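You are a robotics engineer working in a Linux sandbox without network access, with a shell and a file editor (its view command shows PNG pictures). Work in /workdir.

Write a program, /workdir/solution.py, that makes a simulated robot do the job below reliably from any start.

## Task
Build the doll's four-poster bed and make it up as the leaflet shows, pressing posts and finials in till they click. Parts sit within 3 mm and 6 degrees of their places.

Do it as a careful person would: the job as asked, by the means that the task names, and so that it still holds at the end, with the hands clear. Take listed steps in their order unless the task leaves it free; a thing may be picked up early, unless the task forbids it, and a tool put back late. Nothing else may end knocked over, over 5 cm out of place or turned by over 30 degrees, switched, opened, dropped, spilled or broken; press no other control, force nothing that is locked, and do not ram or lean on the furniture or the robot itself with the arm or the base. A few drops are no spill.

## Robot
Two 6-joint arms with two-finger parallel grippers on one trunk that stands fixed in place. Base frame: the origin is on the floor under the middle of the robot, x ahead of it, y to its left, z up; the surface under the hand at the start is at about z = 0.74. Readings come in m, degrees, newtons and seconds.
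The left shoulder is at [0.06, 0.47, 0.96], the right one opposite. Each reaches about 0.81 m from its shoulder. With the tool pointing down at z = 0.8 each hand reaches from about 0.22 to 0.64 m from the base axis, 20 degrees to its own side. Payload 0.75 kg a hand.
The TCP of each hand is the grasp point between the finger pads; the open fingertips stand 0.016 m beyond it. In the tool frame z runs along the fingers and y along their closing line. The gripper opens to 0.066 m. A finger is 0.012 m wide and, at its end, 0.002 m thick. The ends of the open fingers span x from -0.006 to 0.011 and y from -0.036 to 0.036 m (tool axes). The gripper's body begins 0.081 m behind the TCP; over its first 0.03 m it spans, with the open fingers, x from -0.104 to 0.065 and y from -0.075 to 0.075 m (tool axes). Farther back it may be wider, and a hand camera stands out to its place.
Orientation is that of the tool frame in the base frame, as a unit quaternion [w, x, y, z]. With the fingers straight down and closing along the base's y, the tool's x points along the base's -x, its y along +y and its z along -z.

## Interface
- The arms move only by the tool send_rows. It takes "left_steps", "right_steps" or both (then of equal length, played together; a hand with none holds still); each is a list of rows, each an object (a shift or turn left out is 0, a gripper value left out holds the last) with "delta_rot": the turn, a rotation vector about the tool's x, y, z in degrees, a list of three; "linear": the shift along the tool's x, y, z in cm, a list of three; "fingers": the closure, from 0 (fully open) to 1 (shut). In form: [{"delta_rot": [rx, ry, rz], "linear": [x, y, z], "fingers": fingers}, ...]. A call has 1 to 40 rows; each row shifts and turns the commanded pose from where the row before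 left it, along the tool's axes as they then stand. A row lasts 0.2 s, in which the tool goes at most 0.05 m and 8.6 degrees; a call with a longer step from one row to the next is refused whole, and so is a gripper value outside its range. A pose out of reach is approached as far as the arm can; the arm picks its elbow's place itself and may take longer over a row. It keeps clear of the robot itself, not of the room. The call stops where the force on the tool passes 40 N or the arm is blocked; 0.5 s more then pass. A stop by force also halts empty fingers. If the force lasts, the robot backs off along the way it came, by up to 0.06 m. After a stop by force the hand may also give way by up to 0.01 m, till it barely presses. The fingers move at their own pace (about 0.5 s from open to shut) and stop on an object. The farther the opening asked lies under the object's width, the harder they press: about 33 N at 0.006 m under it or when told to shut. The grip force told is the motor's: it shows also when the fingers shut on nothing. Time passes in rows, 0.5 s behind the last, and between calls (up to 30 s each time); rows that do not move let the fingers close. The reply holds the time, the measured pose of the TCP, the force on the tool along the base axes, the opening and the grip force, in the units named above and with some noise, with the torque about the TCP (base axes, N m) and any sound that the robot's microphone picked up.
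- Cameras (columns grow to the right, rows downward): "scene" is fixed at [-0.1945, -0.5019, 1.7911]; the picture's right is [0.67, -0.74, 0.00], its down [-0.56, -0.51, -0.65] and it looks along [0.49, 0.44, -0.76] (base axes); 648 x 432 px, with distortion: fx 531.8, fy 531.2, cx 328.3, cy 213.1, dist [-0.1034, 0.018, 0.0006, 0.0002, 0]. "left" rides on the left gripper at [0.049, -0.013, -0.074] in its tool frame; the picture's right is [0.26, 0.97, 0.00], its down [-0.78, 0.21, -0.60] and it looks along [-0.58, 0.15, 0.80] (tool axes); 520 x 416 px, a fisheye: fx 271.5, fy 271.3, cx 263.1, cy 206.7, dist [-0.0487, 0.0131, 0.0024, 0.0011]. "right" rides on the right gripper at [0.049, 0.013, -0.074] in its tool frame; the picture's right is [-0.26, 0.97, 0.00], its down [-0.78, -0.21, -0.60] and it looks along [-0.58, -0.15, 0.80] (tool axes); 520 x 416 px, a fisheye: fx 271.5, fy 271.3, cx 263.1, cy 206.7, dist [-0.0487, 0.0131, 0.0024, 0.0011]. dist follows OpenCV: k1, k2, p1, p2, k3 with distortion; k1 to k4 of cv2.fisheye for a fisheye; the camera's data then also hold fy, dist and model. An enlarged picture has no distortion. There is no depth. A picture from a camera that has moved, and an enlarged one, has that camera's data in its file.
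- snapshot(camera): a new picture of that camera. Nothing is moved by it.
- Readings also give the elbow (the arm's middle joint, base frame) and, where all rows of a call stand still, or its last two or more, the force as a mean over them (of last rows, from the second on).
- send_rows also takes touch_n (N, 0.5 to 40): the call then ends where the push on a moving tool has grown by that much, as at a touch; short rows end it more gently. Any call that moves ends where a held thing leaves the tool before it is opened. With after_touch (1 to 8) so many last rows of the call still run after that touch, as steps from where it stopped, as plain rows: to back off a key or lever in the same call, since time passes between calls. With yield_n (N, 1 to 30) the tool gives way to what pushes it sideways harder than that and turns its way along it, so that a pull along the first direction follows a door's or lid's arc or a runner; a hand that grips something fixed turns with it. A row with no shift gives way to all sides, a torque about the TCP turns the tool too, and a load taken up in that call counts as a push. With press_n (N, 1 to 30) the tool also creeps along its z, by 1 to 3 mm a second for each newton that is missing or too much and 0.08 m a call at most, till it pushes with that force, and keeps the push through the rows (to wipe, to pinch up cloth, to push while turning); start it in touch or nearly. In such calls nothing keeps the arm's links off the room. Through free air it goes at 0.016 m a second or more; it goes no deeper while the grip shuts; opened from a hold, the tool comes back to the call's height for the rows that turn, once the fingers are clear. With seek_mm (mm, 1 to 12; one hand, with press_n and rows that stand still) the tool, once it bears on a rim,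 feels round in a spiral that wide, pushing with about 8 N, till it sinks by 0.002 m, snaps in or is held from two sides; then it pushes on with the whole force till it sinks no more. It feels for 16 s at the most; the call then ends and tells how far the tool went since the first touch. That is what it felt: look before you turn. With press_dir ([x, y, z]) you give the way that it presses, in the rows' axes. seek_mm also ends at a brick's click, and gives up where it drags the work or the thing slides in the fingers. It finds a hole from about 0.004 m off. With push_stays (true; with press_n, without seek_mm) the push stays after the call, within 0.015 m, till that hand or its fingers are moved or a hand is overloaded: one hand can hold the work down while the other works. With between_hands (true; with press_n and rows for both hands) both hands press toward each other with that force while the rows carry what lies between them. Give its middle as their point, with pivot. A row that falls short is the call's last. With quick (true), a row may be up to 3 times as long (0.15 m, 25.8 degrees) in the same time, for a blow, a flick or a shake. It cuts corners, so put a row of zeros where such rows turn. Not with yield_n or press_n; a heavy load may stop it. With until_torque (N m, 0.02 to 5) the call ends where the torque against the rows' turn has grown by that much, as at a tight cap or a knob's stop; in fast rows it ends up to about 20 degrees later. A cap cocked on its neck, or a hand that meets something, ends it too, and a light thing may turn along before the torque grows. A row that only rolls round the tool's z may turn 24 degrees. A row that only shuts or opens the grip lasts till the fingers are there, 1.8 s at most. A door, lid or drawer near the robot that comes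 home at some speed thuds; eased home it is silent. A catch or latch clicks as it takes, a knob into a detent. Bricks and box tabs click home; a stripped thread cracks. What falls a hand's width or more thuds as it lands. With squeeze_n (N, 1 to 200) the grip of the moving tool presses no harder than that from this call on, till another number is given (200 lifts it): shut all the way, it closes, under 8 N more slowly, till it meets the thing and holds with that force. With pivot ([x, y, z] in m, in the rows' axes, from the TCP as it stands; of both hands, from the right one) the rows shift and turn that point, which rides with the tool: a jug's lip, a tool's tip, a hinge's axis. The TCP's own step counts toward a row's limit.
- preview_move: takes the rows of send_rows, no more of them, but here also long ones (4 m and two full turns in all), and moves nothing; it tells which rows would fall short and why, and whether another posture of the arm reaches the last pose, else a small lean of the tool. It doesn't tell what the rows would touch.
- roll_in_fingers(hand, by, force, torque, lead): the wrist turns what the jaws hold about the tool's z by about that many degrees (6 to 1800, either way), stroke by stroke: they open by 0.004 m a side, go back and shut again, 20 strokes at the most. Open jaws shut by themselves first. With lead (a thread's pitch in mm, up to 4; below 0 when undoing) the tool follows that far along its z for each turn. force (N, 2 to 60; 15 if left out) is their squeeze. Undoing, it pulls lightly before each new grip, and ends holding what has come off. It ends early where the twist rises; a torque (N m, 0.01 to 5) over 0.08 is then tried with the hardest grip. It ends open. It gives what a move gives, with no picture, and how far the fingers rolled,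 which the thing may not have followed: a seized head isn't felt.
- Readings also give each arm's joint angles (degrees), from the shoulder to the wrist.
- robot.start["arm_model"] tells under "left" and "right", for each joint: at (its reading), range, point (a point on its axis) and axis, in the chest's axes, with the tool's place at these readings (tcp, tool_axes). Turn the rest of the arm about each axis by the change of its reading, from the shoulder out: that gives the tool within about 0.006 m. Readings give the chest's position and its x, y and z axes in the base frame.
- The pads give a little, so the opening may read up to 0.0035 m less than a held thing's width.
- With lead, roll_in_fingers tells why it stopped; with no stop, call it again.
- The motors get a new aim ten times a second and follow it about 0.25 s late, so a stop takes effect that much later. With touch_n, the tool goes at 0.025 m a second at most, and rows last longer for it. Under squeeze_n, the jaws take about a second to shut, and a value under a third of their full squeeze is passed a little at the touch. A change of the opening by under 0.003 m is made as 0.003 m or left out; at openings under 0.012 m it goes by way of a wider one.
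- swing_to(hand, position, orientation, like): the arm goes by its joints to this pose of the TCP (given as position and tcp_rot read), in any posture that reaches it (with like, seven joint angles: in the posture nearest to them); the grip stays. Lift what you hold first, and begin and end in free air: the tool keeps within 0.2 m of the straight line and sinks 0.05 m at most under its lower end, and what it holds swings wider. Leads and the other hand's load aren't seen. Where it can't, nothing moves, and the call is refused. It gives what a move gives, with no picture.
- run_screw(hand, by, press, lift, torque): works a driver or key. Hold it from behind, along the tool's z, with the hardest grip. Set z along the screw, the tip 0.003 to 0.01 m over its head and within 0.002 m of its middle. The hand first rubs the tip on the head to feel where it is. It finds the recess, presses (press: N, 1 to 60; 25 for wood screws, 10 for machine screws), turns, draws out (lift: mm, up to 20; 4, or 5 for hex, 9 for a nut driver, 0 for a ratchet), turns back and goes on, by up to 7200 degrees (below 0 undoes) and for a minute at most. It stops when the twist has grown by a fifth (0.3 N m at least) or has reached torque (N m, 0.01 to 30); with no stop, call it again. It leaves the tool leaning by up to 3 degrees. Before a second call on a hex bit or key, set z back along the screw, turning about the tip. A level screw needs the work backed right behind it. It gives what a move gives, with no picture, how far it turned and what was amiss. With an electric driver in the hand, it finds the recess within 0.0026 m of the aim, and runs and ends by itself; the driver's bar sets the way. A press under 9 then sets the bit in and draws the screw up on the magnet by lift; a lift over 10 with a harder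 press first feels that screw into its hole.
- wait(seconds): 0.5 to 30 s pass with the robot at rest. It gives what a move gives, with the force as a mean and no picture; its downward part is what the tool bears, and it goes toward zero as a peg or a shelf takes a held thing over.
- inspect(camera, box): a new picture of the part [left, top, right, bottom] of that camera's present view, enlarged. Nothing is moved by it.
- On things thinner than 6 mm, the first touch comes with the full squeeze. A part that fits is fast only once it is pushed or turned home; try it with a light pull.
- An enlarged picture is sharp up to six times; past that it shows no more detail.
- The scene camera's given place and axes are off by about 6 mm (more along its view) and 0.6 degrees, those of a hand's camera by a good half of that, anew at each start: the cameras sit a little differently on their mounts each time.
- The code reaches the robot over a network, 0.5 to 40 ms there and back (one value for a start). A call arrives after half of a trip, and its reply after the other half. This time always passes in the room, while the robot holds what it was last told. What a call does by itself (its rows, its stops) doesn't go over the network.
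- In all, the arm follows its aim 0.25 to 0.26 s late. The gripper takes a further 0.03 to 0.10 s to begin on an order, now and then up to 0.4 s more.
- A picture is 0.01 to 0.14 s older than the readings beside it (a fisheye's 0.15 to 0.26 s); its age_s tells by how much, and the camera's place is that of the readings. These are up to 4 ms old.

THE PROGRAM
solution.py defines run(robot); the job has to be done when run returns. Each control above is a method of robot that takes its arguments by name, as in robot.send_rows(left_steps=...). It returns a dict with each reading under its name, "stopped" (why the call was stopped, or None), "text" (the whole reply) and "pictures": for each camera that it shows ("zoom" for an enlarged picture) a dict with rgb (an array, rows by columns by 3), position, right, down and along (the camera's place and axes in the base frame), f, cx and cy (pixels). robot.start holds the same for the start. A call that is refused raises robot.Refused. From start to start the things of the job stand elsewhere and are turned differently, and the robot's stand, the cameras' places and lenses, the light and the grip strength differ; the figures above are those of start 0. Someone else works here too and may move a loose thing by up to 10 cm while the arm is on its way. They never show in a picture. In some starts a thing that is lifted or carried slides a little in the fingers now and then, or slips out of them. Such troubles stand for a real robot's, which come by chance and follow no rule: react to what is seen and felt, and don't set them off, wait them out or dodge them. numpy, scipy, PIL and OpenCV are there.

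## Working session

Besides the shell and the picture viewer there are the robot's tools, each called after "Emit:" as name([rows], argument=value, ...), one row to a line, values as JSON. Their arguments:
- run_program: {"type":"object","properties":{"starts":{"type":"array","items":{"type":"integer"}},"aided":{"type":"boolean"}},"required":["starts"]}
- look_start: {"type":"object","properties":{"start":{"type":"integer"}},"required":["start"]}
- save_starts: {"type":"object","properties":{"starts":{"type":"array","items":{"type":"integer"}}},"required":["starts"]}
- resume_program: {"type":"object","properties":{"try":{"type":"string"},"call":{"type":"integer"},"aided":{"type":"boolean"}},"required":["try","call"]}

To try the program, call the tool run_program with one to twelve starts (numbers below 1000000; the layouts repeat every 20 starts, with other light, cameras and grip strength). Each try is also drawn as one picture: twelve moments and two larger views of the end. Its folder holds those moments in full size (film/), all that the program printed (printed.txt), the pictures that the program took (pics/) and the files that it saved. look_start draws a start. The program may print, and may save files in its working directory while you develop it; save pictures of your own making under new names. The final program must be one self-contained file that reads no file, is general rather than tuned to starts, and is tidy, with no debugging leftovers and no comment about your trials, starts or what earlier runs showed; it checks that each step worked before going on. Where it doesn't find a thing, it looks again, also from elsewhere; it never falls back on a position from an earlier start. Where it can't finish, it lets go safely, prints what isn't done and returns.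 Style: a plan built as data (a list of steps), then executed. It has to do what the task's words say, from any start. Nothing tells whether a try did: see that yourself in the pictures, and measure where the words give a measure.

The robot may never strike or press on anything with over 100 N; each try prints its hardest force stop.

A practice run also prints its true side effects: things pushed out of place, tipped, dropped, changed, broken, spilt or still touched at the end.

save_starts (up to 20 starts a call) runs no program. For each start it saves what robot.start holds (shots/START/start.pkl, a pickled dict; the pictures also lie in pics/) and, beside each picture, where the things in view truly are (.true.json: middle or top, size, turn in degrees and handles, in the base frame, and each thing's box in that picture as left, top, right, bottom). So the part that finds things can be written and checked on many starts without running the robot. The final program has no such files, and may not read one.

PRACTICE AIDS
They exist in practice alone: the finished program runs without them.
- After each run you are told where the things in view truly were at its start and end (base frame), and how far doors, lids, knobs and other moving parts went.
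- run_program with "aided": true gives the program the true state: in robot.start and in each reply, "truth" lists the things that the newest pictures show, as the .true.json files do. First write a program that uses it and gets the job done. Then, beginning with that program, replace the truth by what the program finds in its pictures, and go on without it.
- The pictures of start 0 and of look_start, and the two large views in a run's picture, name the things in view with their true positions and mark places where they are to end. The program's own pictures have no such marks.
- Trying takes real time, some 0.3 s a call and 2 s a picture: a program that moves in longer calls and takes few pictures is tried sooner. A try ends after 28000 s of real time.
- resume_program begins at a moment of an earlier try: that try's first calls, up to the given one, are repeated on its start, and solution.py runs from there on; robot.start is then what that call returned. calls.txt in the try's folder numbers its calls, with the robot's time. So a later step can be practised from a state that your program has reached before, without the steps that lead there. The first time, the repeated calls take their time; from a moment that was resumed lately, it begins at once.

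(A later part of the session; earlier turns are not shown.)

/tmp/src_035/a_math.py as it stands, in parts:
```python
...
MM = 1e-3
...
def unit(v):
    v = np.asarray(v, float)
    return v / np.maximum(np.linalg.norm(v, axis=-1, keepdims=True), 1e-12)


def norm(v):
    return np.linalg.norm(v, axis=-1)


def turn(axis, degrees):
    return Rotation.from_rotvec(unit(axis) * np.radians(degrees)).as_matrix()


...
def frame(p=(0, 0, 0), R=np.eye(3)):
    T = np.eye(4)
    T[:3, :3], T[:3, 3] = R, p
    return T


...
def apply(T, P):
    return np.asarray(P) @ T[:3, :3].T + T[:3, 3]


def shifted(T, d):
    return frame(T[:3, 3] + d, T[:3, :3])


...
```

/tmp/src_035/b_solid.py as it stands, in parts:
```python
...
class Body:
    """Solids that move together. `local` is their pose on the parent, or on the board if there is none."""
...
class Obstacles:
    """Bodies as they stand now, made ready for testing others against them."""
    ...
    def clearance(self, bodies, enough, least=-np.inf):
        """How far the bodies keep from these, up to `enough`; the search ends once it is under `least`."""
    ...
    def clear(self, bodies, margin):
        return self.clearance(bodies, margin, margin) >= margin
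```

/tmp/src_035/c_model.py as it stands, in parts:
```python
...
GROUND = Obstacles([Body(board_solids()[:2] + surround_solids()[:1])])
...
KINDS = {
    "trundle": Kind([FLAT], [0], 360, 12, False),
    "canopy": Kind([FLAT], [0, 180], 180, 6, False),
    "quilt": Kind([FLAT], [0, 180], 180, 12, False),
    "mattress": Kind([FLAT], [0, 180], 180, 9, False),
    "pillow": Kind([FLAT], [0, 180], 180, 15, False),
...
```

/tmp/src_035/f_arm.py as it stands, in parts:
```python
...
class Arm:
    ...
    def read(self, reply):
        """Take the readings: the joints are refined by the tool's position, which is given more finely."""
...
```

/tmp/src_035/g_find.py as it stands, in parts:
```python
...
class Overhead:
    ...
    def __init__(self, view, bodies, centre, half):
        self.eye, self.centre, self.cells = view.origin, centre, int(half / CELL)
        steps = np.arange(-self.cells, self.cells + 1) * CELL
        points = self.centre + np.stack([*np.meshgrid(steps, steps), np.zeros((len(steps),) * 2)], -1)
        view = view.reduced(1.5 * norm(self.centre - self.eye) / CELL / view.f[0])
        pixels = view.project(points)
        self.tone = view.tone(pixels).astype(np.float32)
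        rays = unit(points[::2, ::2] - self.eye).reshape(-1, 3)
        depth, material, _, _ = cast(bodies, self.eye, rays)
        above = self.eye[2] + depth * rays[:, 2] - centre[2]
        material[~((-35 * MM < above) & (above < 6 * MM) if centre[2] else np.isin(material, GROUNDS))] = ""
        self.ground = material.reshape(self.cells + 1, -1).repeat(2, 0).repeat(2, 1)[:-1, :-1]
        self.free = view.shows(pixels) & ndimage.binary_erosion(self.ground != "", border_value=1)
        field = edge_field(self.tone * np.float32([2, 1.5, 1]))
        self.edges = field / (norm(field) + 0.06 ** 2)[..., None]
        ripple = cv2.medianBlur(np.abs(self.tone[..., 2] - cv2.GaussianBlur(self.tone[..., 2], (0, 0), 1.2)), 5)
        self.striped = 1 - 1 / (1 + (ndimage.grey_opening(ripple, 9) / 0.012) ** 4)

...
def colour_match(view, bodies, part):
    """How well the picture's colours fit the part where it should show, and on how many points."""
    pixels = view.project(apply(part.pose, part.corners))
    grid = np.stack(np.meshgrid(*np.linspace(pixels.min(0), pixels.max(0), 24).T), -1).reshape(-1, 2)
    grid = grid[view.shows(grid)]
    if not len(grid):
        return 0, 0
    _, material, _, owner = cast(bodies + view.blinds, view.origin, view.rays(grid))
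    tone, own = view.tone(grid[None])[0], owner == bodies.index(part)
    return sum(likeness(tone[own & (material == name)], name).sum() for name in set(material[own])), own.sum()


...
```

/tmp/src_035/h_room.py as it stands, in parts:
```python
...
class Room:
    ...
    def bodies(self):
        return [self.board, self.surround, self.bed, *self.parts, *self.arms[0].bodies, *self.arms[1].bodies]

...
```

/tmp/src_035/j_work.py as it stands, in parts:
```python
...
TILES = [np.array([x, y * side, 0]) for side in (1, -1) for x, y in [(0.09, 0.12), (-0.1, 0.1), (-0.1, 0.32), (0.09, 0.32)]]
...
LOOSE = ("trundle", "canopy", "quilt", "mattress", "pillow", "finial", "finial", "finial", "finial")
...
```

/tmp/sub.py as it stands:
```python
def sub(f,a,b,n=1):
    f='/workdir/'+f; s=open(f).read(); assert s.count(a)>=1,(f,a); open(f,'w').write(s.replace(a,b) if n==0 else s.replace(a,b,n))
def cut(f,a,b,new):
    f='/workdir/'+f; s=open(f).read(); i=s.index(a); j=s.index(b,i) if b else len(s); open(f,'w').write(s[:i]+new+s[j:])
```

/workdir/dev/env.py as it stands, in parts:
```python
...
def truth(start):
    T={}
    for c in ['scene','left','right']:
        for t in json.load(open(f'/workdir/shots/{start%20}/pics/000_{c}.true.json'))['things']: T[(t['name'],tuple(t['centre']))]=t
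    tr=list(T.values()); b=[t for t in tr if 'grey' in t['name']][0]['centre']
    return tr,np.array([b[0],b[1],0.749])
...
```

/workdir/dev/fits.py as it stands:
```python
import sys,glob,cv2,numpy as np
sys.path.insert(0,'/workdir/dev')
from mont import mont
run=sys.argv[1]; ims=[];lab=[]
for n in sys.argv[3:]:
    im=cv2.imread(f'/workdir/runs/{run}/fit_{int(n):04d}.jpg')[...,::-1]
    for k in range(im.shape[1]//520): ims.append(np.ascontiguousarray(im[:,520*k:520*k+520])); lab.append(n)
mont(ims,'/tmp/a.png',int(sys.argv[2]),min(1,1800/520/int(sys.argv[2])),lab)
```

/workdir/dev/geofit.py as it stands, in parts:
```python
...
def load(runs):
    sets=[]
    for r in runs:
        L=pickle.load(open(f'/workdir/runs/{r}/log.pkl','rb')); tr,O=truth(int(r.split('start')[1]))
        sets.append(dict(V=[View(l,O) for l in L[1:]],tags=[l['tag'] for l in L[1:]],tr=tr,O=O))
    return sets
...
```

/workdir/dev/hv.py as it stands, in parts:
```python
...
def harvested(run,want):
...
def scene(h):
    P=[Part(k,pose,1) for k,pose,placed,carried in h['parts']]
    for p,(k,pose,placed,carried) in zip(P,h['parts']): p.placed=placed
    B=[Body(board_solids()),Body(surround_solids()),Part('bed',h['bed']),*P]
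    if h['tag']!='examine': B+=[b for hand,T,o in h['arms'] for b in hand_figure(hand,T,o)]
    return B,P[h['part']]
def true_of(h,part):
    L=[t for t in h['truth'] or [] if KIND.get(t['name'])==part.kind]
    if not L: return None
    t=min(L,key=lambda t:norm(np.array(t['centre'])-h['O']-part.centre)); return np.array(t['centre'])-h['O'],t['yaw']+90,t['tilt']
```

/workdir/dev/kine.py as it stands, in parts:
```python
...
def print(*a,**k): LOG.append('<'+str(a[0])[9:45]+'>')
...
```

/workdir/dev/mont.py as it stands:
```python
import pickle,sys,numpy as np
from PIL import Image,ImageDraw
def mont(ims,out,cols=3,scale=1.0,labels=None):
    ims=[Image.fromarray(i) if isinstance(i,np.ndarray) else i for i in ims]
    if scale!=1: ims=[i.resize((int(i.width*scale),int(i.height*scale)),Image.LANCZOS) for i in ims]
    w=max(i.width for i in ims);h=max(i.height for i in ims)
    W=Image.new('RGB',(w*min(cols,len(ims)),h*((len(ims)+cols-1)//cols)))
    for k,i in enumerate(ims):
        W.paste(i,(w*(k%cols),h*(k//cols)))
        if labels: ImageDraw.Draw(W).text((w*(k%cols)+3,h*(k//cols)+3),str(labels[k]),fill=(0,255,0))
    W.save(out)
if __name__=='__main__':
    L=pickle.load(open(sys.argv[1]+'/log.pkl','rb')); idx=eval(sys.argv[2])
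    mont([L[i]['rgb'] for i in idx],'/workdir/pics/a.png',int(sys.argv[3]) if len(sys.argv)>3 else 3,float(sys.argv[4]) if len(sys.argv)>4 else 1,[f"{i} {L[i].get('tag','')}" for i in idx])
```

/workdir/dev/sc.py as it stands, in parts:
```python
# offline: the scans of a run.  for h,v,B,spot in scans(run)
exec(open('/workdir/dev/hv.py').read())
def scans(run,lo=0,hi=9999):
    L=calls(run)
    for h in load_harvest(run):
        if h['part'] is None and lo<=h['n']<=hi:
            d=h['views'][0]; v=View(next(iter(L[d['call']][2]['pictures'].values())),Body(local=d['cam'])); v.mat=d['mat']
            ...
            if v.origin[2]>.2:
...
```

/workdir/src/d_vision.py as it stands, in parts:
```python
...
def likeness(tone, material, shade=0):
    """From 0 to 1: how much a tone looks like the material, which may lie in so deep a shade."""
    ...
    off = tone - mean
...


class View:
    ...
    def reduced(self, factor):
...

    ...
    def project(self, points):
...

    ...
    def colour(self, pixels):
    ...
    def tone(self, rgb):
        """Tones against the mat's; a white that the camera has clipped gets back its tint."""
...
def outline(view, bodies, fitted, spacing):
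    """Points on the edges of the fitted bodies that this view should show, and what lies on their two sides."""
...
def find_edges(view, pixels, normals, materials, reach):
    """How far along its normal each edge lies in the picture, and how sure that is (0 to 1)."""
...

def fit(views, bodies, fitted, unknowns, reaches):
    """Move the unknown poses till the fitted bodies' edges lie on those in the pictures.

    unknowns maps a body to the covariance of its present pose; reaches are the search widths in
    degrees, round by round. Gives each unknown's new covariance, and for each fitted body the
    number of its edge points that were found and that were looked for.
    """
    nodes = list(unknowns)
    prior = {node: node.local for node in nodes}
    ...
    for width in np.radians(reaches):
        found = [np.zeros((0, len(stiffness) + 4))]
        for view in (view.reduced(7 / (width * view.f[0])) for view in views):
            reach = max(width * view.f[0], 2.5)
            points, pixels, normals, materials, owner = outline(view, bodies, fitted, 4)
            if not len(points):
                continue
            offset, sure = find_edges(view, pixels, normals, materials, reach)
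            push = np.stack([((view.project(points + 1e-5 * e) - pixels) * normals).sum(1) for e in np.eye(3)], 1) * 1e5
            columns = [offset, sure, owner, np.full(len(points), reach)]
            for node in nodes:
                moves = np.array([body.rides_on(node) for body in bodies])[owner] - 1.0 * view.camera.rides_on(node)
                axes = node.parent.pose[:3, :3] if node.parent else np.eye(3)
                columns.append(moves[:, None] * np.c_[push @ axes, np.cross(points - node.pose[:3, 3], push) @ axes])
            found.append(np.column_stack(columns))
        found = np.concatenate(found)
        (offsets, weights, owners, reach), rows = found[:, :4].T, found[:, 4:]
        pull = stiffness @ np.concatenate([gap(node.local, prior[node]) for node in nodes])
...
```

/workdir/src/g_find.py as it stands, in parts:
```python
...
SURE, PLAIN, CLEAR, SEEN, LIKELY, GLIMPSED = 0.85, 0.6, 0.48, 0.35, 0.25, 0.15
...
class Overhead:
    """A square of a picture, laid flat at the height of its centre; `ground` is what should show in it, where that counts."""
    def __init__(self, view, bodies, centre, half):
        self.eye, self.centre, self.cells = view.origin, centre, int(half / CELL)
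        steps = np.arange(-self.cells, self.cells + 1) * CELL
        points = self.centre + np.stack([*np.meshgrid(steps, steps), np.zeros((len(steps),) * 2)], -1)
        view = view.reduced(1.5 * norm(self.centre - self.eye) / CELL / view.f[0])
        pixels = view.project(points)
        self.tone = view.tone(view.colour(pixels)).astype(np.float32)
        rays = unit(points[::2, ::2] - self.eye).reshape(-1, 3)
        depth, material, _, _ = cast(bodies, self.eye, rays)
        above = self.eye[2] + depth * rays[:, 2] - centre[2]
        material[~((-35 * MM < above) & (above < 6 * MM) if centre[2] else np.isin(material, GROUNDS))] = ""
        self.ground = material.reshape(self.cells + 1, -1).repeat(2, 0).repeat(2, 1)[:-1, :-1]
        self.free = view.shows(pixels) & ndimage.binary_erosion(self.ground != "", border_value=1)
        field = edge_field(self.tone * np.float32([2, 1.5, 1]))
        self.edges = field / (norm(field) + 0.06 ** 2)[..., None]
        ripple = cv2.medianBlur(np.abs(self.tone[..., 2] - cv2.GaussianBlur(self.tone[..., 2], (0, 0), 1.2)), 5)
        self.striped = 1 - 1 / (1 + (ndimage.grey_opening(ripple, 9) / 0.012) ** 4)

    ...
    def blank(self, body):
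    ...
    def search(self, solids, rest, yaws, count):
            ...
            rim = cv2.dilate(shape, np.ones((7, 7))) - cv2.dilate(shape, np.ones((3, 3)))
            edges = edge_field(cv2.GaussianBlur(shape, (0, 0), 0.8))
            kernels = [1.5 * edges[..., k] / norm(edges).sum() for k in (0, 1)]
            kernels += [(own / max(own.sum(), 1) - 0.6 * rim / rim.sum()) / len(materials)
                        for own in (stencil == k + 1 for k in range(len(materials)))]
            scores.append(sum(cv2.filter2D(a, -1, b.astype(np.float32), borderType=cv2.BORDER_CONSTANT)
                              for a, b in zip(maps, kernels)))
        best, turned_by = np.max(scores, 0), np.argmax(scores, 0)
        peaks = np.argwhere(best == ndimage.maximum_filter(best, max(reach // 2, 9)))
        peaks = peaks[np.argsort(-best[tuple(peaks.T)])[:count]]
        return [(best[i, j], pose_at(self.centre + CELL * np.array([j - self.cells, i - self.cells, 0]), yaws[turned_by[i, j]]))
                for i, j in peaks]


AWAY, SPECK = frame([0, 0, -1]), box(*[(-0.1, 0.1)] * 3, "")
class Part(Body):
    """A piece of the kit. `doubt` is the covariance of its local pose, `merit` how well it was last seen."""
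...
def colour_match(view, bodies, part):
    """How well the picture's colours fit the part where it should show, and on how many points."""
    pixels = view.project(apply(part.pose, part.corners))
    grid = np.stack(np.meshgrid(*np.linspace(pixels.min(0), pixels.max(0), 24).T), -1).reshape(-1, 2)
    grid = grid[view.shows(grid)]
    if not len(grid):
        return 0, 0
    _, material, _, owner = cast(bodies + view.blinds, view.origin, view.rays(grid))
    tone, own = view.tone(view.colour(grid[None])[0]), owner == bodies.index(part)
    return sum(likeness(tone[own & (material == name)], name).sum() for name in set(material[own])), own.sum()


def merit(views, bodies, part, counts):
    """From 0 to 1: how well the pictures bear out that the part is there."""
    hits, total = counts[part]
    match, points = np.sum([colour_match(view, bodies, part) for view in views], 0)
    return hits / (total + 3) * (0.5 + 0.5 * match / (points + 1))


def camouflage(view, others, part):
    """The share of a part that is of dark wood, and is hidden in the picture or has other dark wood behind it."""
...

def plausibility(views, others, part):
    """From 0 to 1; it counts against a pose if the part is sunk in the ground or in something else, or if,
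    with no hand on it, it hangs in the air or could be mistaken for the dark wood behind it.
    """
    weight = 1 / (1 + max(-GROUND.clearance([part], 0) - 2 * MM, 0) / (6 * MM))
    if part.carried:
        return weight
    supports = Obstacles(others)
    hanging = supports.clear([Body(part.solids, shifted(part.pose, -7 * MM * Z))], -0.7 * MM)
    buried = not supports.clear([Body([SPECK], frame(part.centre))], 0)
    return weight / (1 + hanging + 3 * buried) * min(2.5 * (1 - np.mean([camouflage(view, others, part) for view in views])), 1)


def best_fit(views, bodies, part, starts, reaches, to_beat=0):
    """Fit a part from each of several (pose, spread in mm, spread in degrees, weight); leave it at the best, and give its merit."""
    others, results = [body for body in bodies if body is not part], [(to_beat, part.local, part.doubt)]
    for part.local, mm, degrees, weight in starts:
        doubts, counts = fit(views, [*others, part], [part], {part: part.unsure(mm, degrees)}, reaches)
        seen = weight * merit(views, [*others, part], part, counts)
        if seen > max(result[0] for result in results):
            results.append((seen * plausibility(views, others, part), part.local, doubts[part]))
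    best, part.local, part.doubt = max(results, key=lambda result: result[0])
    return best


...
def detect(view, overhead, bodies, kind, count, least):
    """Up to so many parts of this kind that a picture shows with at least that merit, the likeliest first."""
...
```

```bash
cd /workdir; export OMP_NUM_THREADS=1 OPENBLAS_NUM_THREADS=1
cat > /tmp/t.py <<'E'
exec(open('/workdir/dev/env.py').read())
np.set_printoptions(precision=2)
E=pickle.load(open('/tmp/ex.pkl','rb'))
W=np.array([turn(Z,a)@X for a in range(0,180,15)])
def worst(r):
    w=(r[:,:3]@W.T)**2
    s=(r[:,3]@w+.5)/(w.sum(0)+1); return s.min()/max(s.max(),1e-9),s.min()
for kind in KINDS:
    T=[(m*pl,*worst(r)) for run,n,k,e,m,pl,r,_ in E if k==kind and e<.005]
    print(kind,len(T),'true pct 0,3,10,50',*np.percentile(T,[0,3,10,50],axis=0))
    for run,n,k,e,m,pl,r,pose in E:
        if k==kind and e>.005 and m*pl>.2: print('    false',run,n,f'{e*1e3:.0f}mm merit {m:.2f} pl {pl:.2f}',np.array(worst(r)),(pose[:3,3]*1e3).round())
E
python3 /tmp/t.py
```

```text
trundle 39 true pct 0,3,10,50 [0.37 0.54 0.39] [0.44 0.6  0.43] [0.54 0.65 0.5 ] [0.67 0.8  0.63]
canopy 32 true pct 0,3,10,50 [0.38 0.46 0.33] [0.45 0.46 0.33] [0.46 0.57 0.39] [0.6  0.87 0.63]
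    false 032_start66 917 11mm merit 0.25 pl 1.00 [0.54 0.23] [-107. -262.    3.]
    false 032_start66 989 11mm merit 0.26 pl 1.00 [0.53 0.23] [-107. -262.    3.]
    false 032_start66 1061 10mm merit 0.21 pl 1.00 [0.67 0.21] [-106. -262.    4.]
    false 032_start66 1133 9mm merit 0.20 pl 1.00 [0.7  0.21] [-107. -263.    4.]
    false 032_start66 1205 10mm merit 0.21 pl 1.00 [0.71 0.22] [-107. -262.    4.]
quilt 59 true pct 0,3,10,50 [0.4  0.6  0.39] [0.43 0.62 0.39] [0.45 0.75 0.45] [0.55 0.88 0.57]
mattress 48 true pct 0,3,10,50 [0.1  0.22 0.08] [0.23 0.32 0.18] [0.55 0.54 0.37] [0.7  0.75 0.55]
    false 032_start78 278 19mm merit 0.47 pl 0.50 [0.7  0.39] [-82. -47.  17.]
    false 032_start78 278 18mm merit 0.59 pl 0.50 [0.69 0.45] [-82. -41.  18.]
    false 032_start78 297 18mm merit 0.53 pl 0.50 [0.83 0.46] [-83. -41.  17.]
    false 032_start78 297 18mm merit 0.53 pl 0.50 [0.83 0.46] [-83. -41.  17.]
    false 032_start78 314 17mm merit 0.50 pl 0.50 [0.56 0.31] [-81. -40.  17.]
    false 032_start78 314 18mm merit 0.57 pl 0.50 [0.75 0.44] [-81. -34.  17.]
    false 032_start78 330 19mm merit 0.55 pl 0.50 [0.53 0.35] [-83. -35.  18.]
    false 032_start78 330 18mm merit 0.59 pl 0.50 [0.54 0.37] [-83. -40.  18.]
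    false 032_start78 340 19mm merit 0.45 pl 0.50 [0.34 0.21] [-83. -40.  18.]
    false 032_start78 340 21mm merit 0.51 pl 0.50 [0.45 0.31] [-83. -50.  18.]
    false 032_start78 351 22mm merit 0.46 pl 0.50 [0.49 0.27] [-81. -54.  18.]
    false 032_start78 351 20mm merit 0.58 pl 0.50 [0.26 0.19] [-79. -51.  16.]
    false 032_start78 361 19mm merit 0.65 pl 0.50 [0.27 0.22] [-77. -53.  14.]
    false 032_start78 379 20mm merit 0.44 pl 0.50 [0.37 0.21] [-76. -53.  13.]
    false 032_start78 379 15mm merit 0.50 pl 0.50 [0.78 0.43] [-76. -44.  13.]
    false 032_start78 397 13mm merit 0.45 pl 0.50 [0.54 0.27] [-75. -43.  11.]
    false 032_start78 397 14mm merit 0.52 pl 0.50 [0.7  0.42] [-81. -45.  13.]
    false 035_start114 296 37mm merit 0.29 pl 1.00 [0.59 0.21] [106.  81.  21.]
    false 035_start114 324 33mm merit 0.29 pl 1.00 [0.77 0.27] [109.  87.  23.]
    false 035_start114 356 160mm merit 0.21 pl 1.00 [0.55 0.16] [ 67. 256.  14.]
    false 035_start114 394 24mm merit 0.29 pl 1.00 [0.8  0.23] [ 88. 114.  63.]
    false 035_start114 400 29mm merit 0.49 pl 1.00 [0.63 0.41] [114.  82.  45.]
    false 035_start114 410 45mm merit 0.27 pl 1.00 [0.73 0.24] [89. 87. 47.]
pillow 48 true pct 0,3,10,50 [0.48 0.61 0.44] [0.49 0.66 0.48] [0.53 0.68 0.52] [0.7  0.86 0.65]
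    false 035_start108 329 341mm merit 0.31 pl 1.00 [0.02 0.01] [-167. -248.   -1.]
    false 035_start108 337 193mm merit 0.28 pl 1.00 [0.2  0.09] [-175.  -98.   -2.]
    false 035_start108 364 391mm merit 0.33 pl 1.00 [0.04 0.03] [-171. -297.   -4.]
    false 035_start108 370 39mm merit 0.34 pl 1.00 [0.12 0.07] [-167.   57.    0.]
    false 035_start108 376 285mm merit 0.38 pl 1.00 [0.51 0.27] [118. 180.  14.]
    false 035_start108 385 295mm merit 0.33 pl 1.00 [0.06 0.03] [-179. -201.   -9.]
    false 035_start108 393 247mm merit 0.51 pl 1.00 [0.6  0.39] [ 54. -28.  63.]
    false 035_start108 404 255mm merit 0.51 pl 1.00 [0.59 0.39] [ 61. -30.  61.]
    false 035_start108 423 253mm merit 0.41 pl 1.00 [0.83 0.42] [ 61. -23.  60.]
    false 035_start108 445 251mm merit 0.48 pl 1.00 [0.58 0.37] [ 61. -19.  60.]
    false 035_start108 462 254mm merit 0.57 pl 1.00 [0.75 0.52] [ 61. -25.  60.]
    false 035_start108 483 258mm merit 0.59 pl 1.00 [0.59 0.42] [ 65. -26.  60.]
    false 035_start108 502 253mm merit 0.51 pl 1.00 [0.39 0.28] [ 59. -26.  61.]
    false 035_start108 521 257mm merit 0.61 pl 1.00 [0.51 0.39] [ 65. -25.  61.]
    false 035_start108 527 260mm merit 0.66 pl 1.00 [0.56 0.45] [ 64. -31.  60.]
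    false 035_start108 534 256mm merit 0.65 pl 1.00 [0.59 0.46] [ 59. -31.  60.]
finial 126 true pct 0,3,10,50 [0.14 0.42 0.18] [0.36 0.55 0.27] [0.48 0.61 0.4 ] [0.63 0.78 0.57]
post 118 true pct 0,3,10,50 [0.52 0.42 0.27] [0.56 0.65 0.55] [0.7  0.75 0.6 ] [0.81 0.92 0.8 ]
    false 032_start72 462 9mm merit 0.28 pl 1.00 [0.92 0.32] [111.  69.  49.]
    false 032_start72 462 5mm merit 0.37 pl 1.00 [0.81 0.38] [111.  70.  46.]
    false 032_start72 489 111mm merit 0.31 pl 1.00 [0.28 0.12] [31. 61. 41.]
headboard 32 true pct 0,3,10,50 [0.2  0.49 0.17] [0.56 0.54 0.45] [0.62 0.59 0.5 ] [0.81 0.87 0.78]
footboard 133 true pct 0,3,10,50 [0.08 0.14 0.04] [0.1  0.24 0.06] [0.17 0.4  0.09] [0.58 0.73 0.49]
    false 035_start101 164 10mm merit 0.51 pl 1.00 [0.31 0.25] [ -25. -129.    3.]
    false 035_start102 227 127mm merit 0.31 pl 0.94 [0.39 0.18] [ 75. -75.  68.]
```

```bash
cd /workdir; export OMP_NUM_THREADS=1 OPENBLAS_NUM_THREADS=1; python3 dev/fits.py 035_start108 4 393 462 534 376; cp /tmp/a.png /tmp/b.png; ls runs/035_start114/fit_0[34]* | tr '\n' ' '; grep -v '^  \[' runs/035_start114/log.txt | awk '/LET FALL mattress/{f=1} /DUMP 04/{f=0} f' | cut -c1-150 | head -24
```

```text
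runs/035_start114/fit_0324.jpg runs/035_start114/fit_0356.jpg runs/035_start114/fit_0362.jpg runs/035_start114/fit_0394.jpg runs/035_start114/fit_0400.jpg runs/035_start114/fit_0404.jpg runs/035_start114/fit_0410.jpg runs/035_start114/fit_0419.jpg runs/035_start114/fit_0423.jpg runs/035_start114/fit_0426.jpg runs/035_start114/fit_0433.jpg runs/035_start114/fit_0436.jpg runs/035_start114/fit_0445.jpg runs/035_start114/fit_0449.jpg runs/035_start114/fit_0452.jpg runs/035_start114/fit_0458.jpg runs/035_start114/fit_0464.jpg runs/035_start114/fit_0469.jpg runs/035_start114/fit_0481.jpg runs/035_start114/fit_0485.jpg runs/035_start114/fit_0488.jpg runs/035_start114/fit_0493.jpg [282 420] LET FALL mattress@[ 66.3  92.9 168. ] yaw-18.8 tilt13.6 (true [ 67  92 167] -17 14)
[285 423] TROUBLE the mattress has slipped out of the fingers
[296 448] examined 0.22 mattress@[103.5  78.6  29.1] yaw45.2 tilt20.7 (true [87 97 56] -2 62)
[324 542] examined 0.23 mattress@[107.5  89.5  31.4] yaw66.7 tilt16.3 (true [87 97 56] -2 62)
[356 646] examined 0.18 mattress@[ 68.1 252.6  22.7] yaw117.2 tilt23.8 (true [87 97 56] -2 62)
[362 673] examined 0.16 mattress@[-209.4 -146.9   -0.3] yaw-0.1 tilt2.0 (true [87 97 56] -2 62)
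[394 787] examined 0.29 mattress@[ 87.4 115.7  71.4] yaw-0.6 tilt10.8 (true [87 97 56] -2 62)
[400 813] examined 0.41 mattress@[114.2  87.7  51.8] yaw81.7 tilt38.5 (true [87 97 56] -2 62)
[400 813] plan left 3.77 True 45 25
[404 839] seen 0.08 mattress@[114.4  87.6  51.9] yaw81.8 tilt38.5 (true [88 99 55] -3 59)
[404 839] TROUBLE the mattress is not where it was
[410 848] examined 0.23 mattress@[89.3 92.5 54.7] yaw88.9 tilt36.6 (true [ 68 116  22] -90 33)
[419 887] examined 0.71 mattress@[ 68.4 115.7  22.2] yaw90.3 tilt33.0 (true [ 68 116  22] -90 33)
[419 887] plan left 0.82 False 33 0
[423 906] seen 0.82 mattress@[ 68.1 115.1  22.5] yaw90.2 tilt33.0 (true [ 68 116  22] -90 33)
[426 909] seen 0.80 mattress@[ 68.1 115.1  22.5] yaw90.1 tilt33.0 (true [ 68 116  22] -90 33)
[430 914] gripped 0.9mm 55.8mm 56.0mm
[433 917] in hand 0.58 mattress@[ 66.9 117.6  45.2] yaw90.7 tilt32.3 (true [ 67 118  46] -90 32) bed@[54.6  0.3 25. ] yaw0.3 tilt0.0 (true [54  0 25] 
[436 926] in hand 0.77 mattress@[-82.5  38.2  21.7] yaw-0.2 tilt1.4 (true [-82  39  21] 180 0) bed@[54.6  0.3 25. ] yaw0.3 tilt0.0 (true [54  0 25] 0 
[437 928] brought [-0.9  0.1  1.2] [-0.14 -0.19 -0.15] [ 0.  -1.3  6.2]
[445 941] examined 0.79 mattress@[-79.7  40.9   9.4] yaw-0.4 tilt0.3 (true [-80  41   9] 180 0)
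[445 941] plan left 3.10 True 20 23
[449 956] seen 0.71 mattress@[-80.4  40.9   8.9] yaw-0.4 tilt0.4 (true [-80  41   9] 180 0)
[452 958] seen 0.85 mattress@[-80.4  40.9   8.9] yaw-0.3 tilt0.4 (true [-80  41   9] 180 0)
```

View /tmp/b.png

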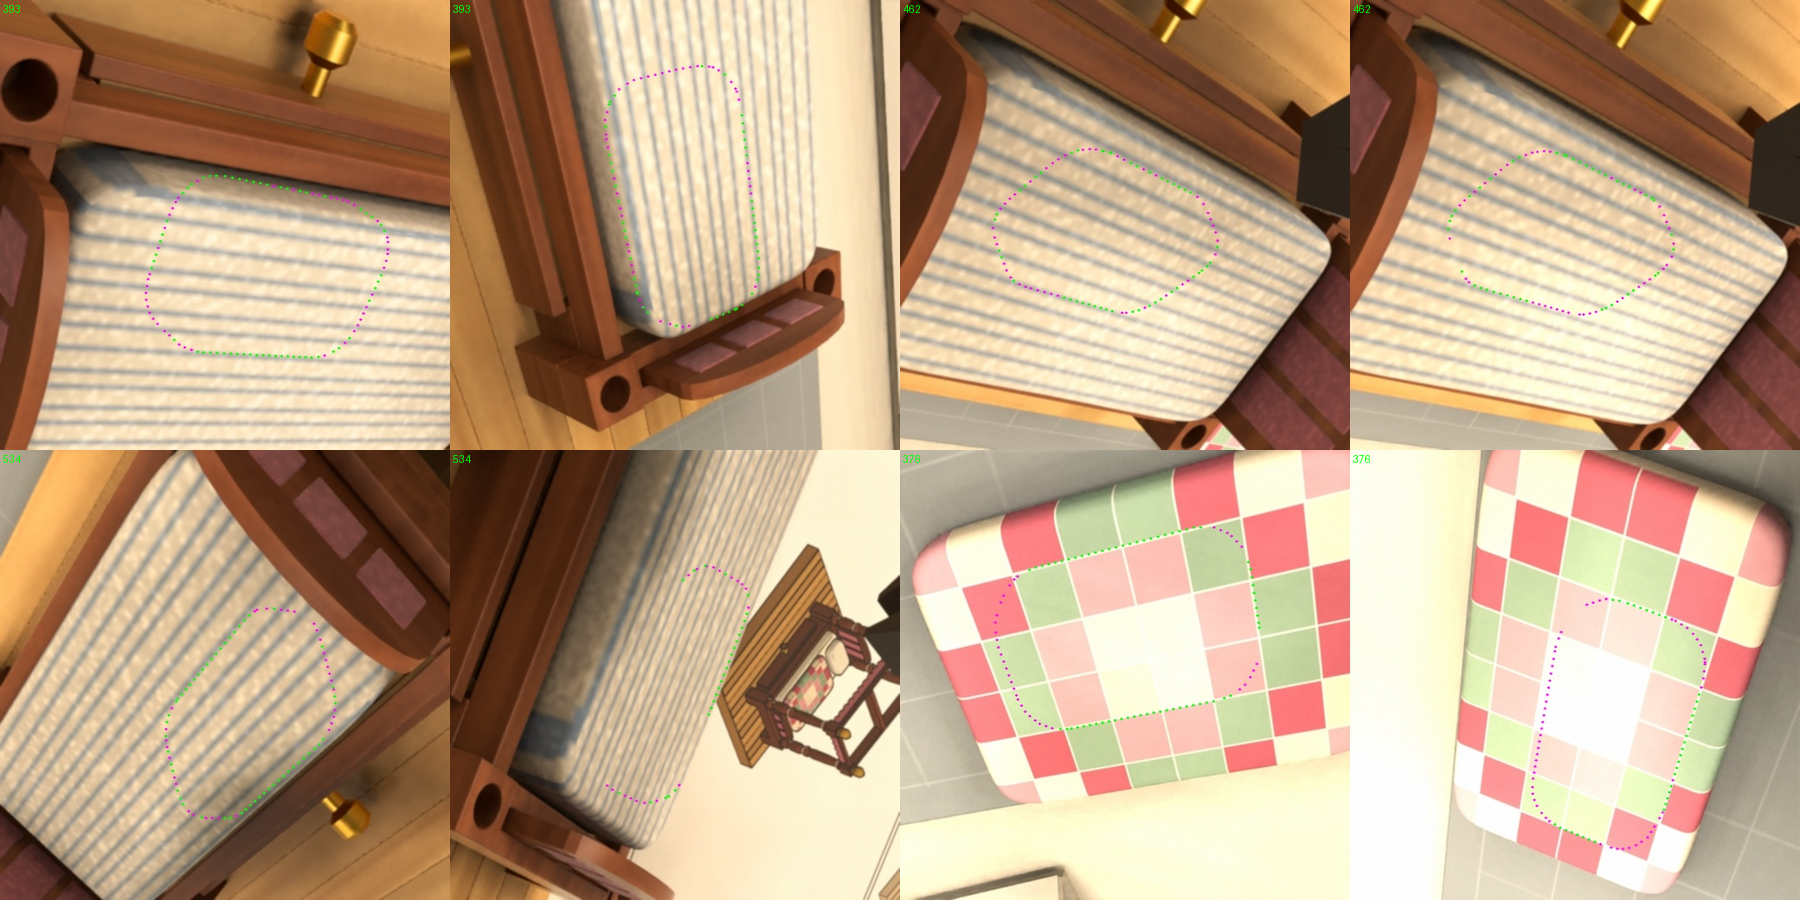

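```bash
cd /workdir; export OMP_NUM_THREADS=1 OPENBLAS_NUM_THREADS=1
python3 - <<'E'
exec(open('/tmp/sub.py').read())
cut('src/g_find.py','    tone, own = view.tone(view.colour(grid[None])[0])','\n\ndef merit','''    own, step = owner == bodies.index(part), 1.2 * MM * view.f[0] / norm(part.centre - view.origin)
    tone, *around = view.tone(view.colour(grid + step * np.array([0 * X, X, -X, Y, -Y, X + Y, -X - Y, X - Y, Y - X])[:, None, :2]))
    ripple = np.max([norm(a + b - 2 * tone) for a, b in zip(around[::2], around[1::2])], 0)
    weight = np.where(material == "linen", 1 / (1 + (ripple / 0.07) ** 4), 1)
    return sum((weight * likeness(tone, name))[own & (material == name)].sum() for name in set(material[own])), own.sum()
''')
E
cat > /tmp/t.py <<'E'
exec(open('/workdir/dev/hv.py').read())
from collections import defaultdict
np.set_printoptions(precision=2)
S=defaultdict(list); rng=np.random.default_rng(0)
for run in sorted(os.path.basename(r) for r in glob.glob('/workdir/runs/03[235]_*')):
    for h,V in harvested(run,lambda t,k:k=='pillow' or rng.random()<.12):
        B,p=scene(h); t=true_of(h,p)
        if norm(p.centre)>.9 or t is None: continue
        a,b=np.sum([colour_match(v,B,p) for v in V],0)
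        S[p.kind,h['tag'] if p.kind=='pillow' else '',bool(norm(t[0]-p.centre)<.005)].append(a/(b+1))
for k in sorted(S): print(k,len(S[k]),np.percentile(S[k],[0,2,10,50,90,100]))
E
time python3 /tmp/t.py
```

```text
('canopy', '', True) 27 [0.47 0.56 0.66 0.72 0.79 0.81]
('finial', '', False) 6 [0.05 0.07 0.16 0.36 0.66 0.84]
('finial', '', True) 89 [0.65 0.67 0.72 0.84 0.95 0.98]
('footboard', '', True) 44 [0.86 0.86 0.93 0.95 0.97 0.98]
('headboard', '', True) 37 [0.8  0.82 0.85 0.91 0.97 0.98]
('mattress', '', False) 4 [0.8  0.81 0.83 0.9  0.96 0.99]
('mattress', '', True) 30 [0.8  0.85 0.94 0.98 0.99 0.99]
('pillow', 'align', True) 25 [0.08 0.1  0.11 0.28 0.52 0.56]
('pillow', 'check', True) 24 [0.24 0.25 0.27 0.49 0.58 0.63]
('pillow', 'examine', False) 17 [0.02 0.02 0.02 0.05 0.77 0.79]
('pillow', 'examine', True) 48 [0.5  0.52 0.54 0.64 0.66 0.68]
('pillow', 'look_in_hand', True) 73 [0.07 0.14 0.23 0.47 0.67 0.73]
('pillow', 'take_up', False) 13 [0.03 0.03 0.03 0.05 0.11 0.21]
('pillow', 'take_up', True) 76 [0.05 0.31 0.47 0.63 0.71 0.77]
('post', '', False) 3 [0.25 0.26 0.31 0.52 0.78 0.85]
('post', '', True) 110 [0.46 0.61 0.72 0.89 0.96 0.98]
('quilt', '', False) 1 [0.68 0.68 0.68 0.68 0.68 0.68]
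('quilt', '', True) 22 [0.63 0.66 0.74 0.79 0.85 0.9 ]
('trundle', '', True) 39 [0.7  0.75 0.81 0.87 0.94 0.94]
real	0m41.855s
user	0m36.686s
sys	0m4.326s
```

```bash
cd /workdir; export OMP_NUM_THREADS=1 OPENBLAS_NUM_THREADS=1
cp /tmp/src_035/g_find.py src/g_find.py
python3 - <<'E'
exec(open('/tmp/sub.py').read())
sub('src/g_find.py','self.tone = view.tone(pixels).astype','self.tone = view.tone(view.colour(pixels)).astype')
sub('src/g_find.py','view.tone(grid[None])[0]','view.tone(view.colour(grid[None])[0])')
E
cat > /tmp/t.py <<'E'
exec(open('/workdir/dev/hv.py').read())
from collections import defaultdict
np.set_printoptions(precision=3)
def rip(view,B,p):
    g=np.stack(np.meshgrid(np.arange(-16,16.1,.5),np.arange(-8,8.1,.5)),-1); P=apply(p.pose,np.dstack([g,np.full(g.shape[:2],12)]).reshape(-1,3)*MM).reshape(*g.shape[:2],3)
    px=view.project(P); t=view.tone(view.colour(px)).astype(np.float32)
    r=norm(cv2.GaussianBlur(t,(0,0),1)-cv2.GaussianBlur(t,(0,0),3))
    return np.median(r)
S=defaultdict(list)
for run in sorted(os.path.basename(r) for r in glob.glob('/workdir/runs/03[235]_*')):
    for h,V in harvested(run,lambda t,k:k=='pillow'):
        B,p=scene(h); t=true_of(h,p)
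        if norm(p.centre)>.9 or t is None: continue
        S[p.kind,h['tag'],bool(norm(t[0]-p.centre)<.005)].append(np.mean([rip(v,B,p) for v in V]))
for k in sorted(S): print(k,len(S[k]),np.percentile(S[k],[0,2,10,50,90,100]))
print(np.array(S['pillow','examine',False]))
E
time python3 /tmp/t.py
```

```text
('pillow', 'align', True) 25 [0.004 0.005 0.008 0.017 0.028 0.033]
('pillow', 'check', True) 24 [0.002 0.002 0.002 0.005 0.017 0.022]
('pillow', 'examine', False) 17 [0.002 0.003 0.004 0.038 0.047 0.048]
('pillow', 'examine', True) 48 [0.002 0.002 0.002 0.003 0.005 0.008]
('pillow', 'look_in_hand', True) 73 [0.002 0.002 0.004 0.01  0.017 0.029]
('pillow', 'take_up', False) 13 [0.001 0.002 0.008 0.027 0.034 0.037]
('pillow', 'take_up', True) 76 [0.    0.001 0.002 0.005 0.009 0.036]
[0.006 0.047 0.004 0.004 0.038 0.012 0.002 0.042 0.048 0.048 0.036 0.044 0.04  0.029 0.045 0.033 0.042]
real	0m20.763s
user	0m16.957s
sys	0m3.281s
```

```bash
cd /workdir; export OMP_NUM_THREADS=1 OPENBLAS_NUM_THREADS=1; grep -n "def apply" -A3 src/a_math.py
python3 - <<'E'
exec(open('/tmp/sub.py').read())
cut('src/g_find.py','        peaks = np.argwhere(best ==','        return [(best[i, j]','''        ridges = np.max([ndimage.grey_opening(best, line) for line in ((1, 2 * reach), (2 * reach, 1))], 0)
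        relief = best - 0.8 * np.maximum(ridges, 0)
        peaks = np.argwhere(relief == ndimage.maximum_filter(relief, max(reach // 2, 9)))
        peaks = peaks[np.argsort(-relief[tuple(peaks.T)])[:count]]
''')
cut('src/g_find.py','def plausibility','def best_fit','''def plainness(view, pillow):
    """From 0 to 1: how free of any pattern the picture is where the pillow's top should show."""
    top = np.stack(np.meshgrid(np.arange(-16, 16, 0.5), np.arange(-8, 8, 0.5), 12), -1)[:, :, 0] * MM
    tone = view.tone(view.colour(view.project(apply(pillow.pose, top)))).astype(np.float32)
    ripple = norm(cv2.GaussianBlur(tone, (0, 0), 1) - cv2.GaussianBlur(tone, (0, 0), 3))
    return 1 / (1 + (np.median(ripple) / 0.016) ** 4)


def evenness(views, bodies, part):
    """The share of a part's edges that show, across the level direction where it is least against that where it is most."""
    found, total, ways = 0.5, 1, np.array([turn(Z, yaw) @ X for yaw in range(0, 180, 15)])
    for view in (view.reduced(1350 / view.f[0]) for view in views):
        points, pixels, normals, materials, _ = outline(view, bodies, [part], 4)
        if len(points):
            offset, sure = find_edges(view, pixels, normals, materials, 7)
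            facing = (unit(edge_shifts(view, points, pixels, normals)) @ ways.T) ** 2
            found, total = found + facing[(np.abs(offset) < 2.5) & (sure > 0.12)].sum(0), total + facing.sum(0)
    return np.min(found / total) / np.max(found / total)


def plausibility(views, others, part):
    """From 0 to 1; it counts against a pose if the part is sunk in the ground or in something else, or if, with no hand
    on it, it hangs in the air, shows no ends, or could be mistaken for the dark wood or the pattern behind it.
    """
    weight = 1 / (1 + max(-GROUND.clearance([part], 0) - 2 * MM, 0) / (6 * MM))
    if part.carried:
        return weight
    supports = Obstacles(others)
    hanging = supports.clear([Body(part.solids, shifted(part.pose, -7 * MM * Z))], -0.7 * MM)
    buried = not supports.clear([Body([SPECK], frame(part.centre))], 0)
    weight *= min(evenness(views, [*others, part], part) / 0.4, 1) / (1 + hanging + 3 * buried)
    if part.kind == "pillow":
        weight *= np.mean([plainness(view, part) for view in views])
    return weight * min(2.5 * (1 - np.mean([camouflage(view, others, part) for view in views])), 1)


''')
sub('src/d_vision.py','''            push = np.stack([((view.project(points + 1e-5 * e) - pixels) * normals).sum(1) for e in np.eye(3)], 1) * 1e5
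''','''            push = edge_shifts(view, points, pixels, normals)
''')
sub('src/d_vision.py','def fit(views','''def edge_shifts(view, points, pixels, normals):
    """How fast each edge moves along its normal in the picture as its point moves along the three axes."""
    return np.stack([((view.project(points + 1e-5 * axis) - pixels) * normals).sum(1) for axis in np.eye(3)], 1) * 1e5


def fit(views''')
E
cat > /tmp/t.py <<'E'
exec(open('/workdir/dev/sc.py').read())
# replays the survey's detections
def one(run):
    parts=[Part(k) for k in LOOSE]; tr=None; fixed=None
    for h,v,B,spot in scans(run,0,40):
        tile=min(TILES,key=lambda t:norm(t-spot))
        if norm(tile-spot)>.02 or h['n']>int([l for l in open(f'/workdir/runs/{run}/log.txt') if 'DUMP survey' in l][0].split()[-1]): continue
        want=[p for p in parts if p.merit<SURE]
        B=[b for b in B if getattr(b,'kind','') not in LOOSE]+[p for p in parts if p not in want]
        o=Overhead(v,B,tile,.17)
        for kind in dict.fromkeys(p.kind for p in want):
            w=[p for p in want if p.kind==kind]
            for f in detect(v,o,B,kind,len(w),.3):
                p=min(w,key=lambda p:(norm(p.centre-f.centre)>12*MM,p.merit))
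                if f.merit>p.merit: p.local,p.merit=f.local,f.merit; w.remove(p)
                if f.merit>.45: o.blank(f)
    tr,O=truth(int(run.split('start')[1])); s=run
    for p in parts:
        e=min([norm(np.array(t['centre'])-O-p.centre) for t in tr if KIND.get(t['name'])==p.kind]+[9])
        s+=f" {p.kind[:3]} {p.merit:.2f}{'' if e<.012 else '!!'}"
    print(s,flush=True)
for run in sys.argv[1:]: one(run)
E
cp /tmp/t.py dev/sv.py
A=$(ls -d runs/035_* runs/033_* runs/032_* | xargs -n1 basename); (python3 dev/sv.py $(echo "$A" | awk 'NR%2==0') > /tmp/o1 2>&1 &  python3 dev/sv.py $(echo "$A" | awk 'NR%2==1') > /tmp/o2 2>&1; wait); cat /tmp/o1 /tmp/o2 | sort
```

```text
48:def apply(T, P):
49-    return np.asarray(P) @ T[:3, :3].T + T[:3, 3]
50-
51-
032_start61 tru 1.42 can 0.88 qui 1.08 mat 0.92 pil 0.44 fin 0.89 fin 1.03 fin 1.45 fin 1.15
032_start62 tru 1.11 can 0.89 qui 1.11 mat 1.03 pil 0.91 fin 0.92 fin 0.87 fin 0.96 fin 0.97
032_start63 tru 1.10 can 0.97 qui 1.27 mat 1.46 pil 0.81 fin 1.03 fin 1.03 fin 0.73 fin 0.95
032_start65 tru 1.59 can 0.92 qui 1.06 mat 0.82 pil 0.64 fin 0.50 fin 0.90 fin 1.03 fin 1.11
032_start66 tru 1.50 can 0.80 qui 1.12 mat 1.14 pil 0.95 fin 1.13 fin 0.91 fin 0.76 fin 0.30!!
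032_start69 tru 1.59 can 1.04 qui 1.19 mat 1.10 pil 0.93 fin 0.94 fin 0.71 fin 1.02 fin 0.00!!
032_start70 tru 1.13 can 1.23 qui 1.28 mat 1.26 pil 0.67 fin 0.86 fin 0.69 fin 1.04 fin 1.16
032_start71 tru 0.94 can 0.73 qui 1.26 mat 0.95 pil 0.97 fin 1.01 fin 0.88 fin 0.89 fin 0.91
032_start72 tru 1.37 can 1.09 qui 1.27 mat 1.16 pil 0.85 fin 0.63 fin 1.16 fin 1.27 fin 0.59!!
032_start77 tru 1.14 can 1.18 qui 1.17 mat 0.99 pil 1.03 fin 0.98 fin 1.39 fin 1.32 fin 0.36!!
032_start78 tru 1.71 can 0.95 qui 0.95 mat 1.44 pil 1.11 fin 1.09 fin 0.74 fin 1.00 fin 1.39
032_start79 tru 1.48 can 1.32 qui 1.34 mat 0.90 pil 0.74 fin 1.09 fin 1.18 fin 1.27 fin 1.27
033_start85 tru 1.58 can 1.04 qui 1.03 mat 0.00!! pil 0.62 fin 0.80 fin 1.18 fin 1.23 fin 1.16
033_start86 tru 1.52 can 0.86 qui 1.20 mat 1.18 pil 0.98 fin 1.04 fin 0.75 fin 1.09 fin 0.00!!
033_start90 tru 1.13 can 1.19 qui 1.20 mat 1.33 pil 0.68 fin 0.88 fin 1.03 fin 1.26 fin 0.93
033_start93 tru 1.28 can 0.90 qui 1.20 mat 1.46 pil 1.34 fin 1.29 fin 1.41 fin 1.40 fin 1.05
033_start98 tru 1.74 can 1.03 qui 1.02 mat 1.54 pil 1.35 fin 1.16 fin 1.08 fin 1.14 fin 1.42
033_start99 tru 1.33 can 1.30 qui 1.39 mat 0.88 pil 0.80 fin 0.92 fin 1.46 fin 1.32 fin 1.15
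035_start100 tru 1.10 can 1.10 qui 0.82 mat 1.05 pil 0.82 fin 1.14 fin 0.72 fin 1.12 fin 1.34
035_start101 tru 1.52 can 0.85 qui 1.03 mat 0.94 pil 0.52 fin 1.09 fin 1.14 fin 1.11 fin 1.40
035_start102 tru 1.02 can 0.85 qui 1.14 mat 1.07 pil 1.00 fin 0.89 fin 1.16 fin 1.25 fin 1.07
035_start103 tru 0.88 can 0.88 qui 1.24 mat 1.48 pil 0.49 fin 0.87 fin 0.68 fin 1.06 fin 0.68
035_start104 tru 1.01 can 0.92 qui 0.72 mat 0.86 pil 0.59 fin 1.17 fin 1.10 fin 1.12 fin 1.34
035_start107 tru 1.02 can 1.18 qui 0.95 mat 1.19 pil 0.77 fin 0.53 fin 1.04 fin 0.86 fin 0.33
035_start108 tru 1.20 can 0.88 qui 0.96 mat 0.67 pil 0.69 fin 1.39 fin 1.00 fin 0.90 fin 1.39
035_start109 tru 1.41 can 1.03 qui 1.19 mat 0.88 pil 1.07 fin 1.04 fin 0.31!! fin 0.86 fin 0.95
035_start111 tru 0.87 can 0.84 qui 1.27 mat 1.03 pil 0.86 fin 0.34!! fin 0.97 fin 1.01 fin 1.11
035_start112 tru 1.47 can 1.13 qui 1.30 mat 0.91 pil 0.86 fin 0.66 fin 0.49!! fin 1.17 fin 1.33
035_start114 tru 1.82 can 0.97 qui 0.93 mat 0.80 pil 0.89 fin 1.47 fin 0.82 fin 0.80 fin 1.19
035_start117 tru 1.19 can 1.13 qui 1.12 mat 1.06 pil 1.37 fin 0.37!! fin 1.03 fin 1.54 fin 1.35
```

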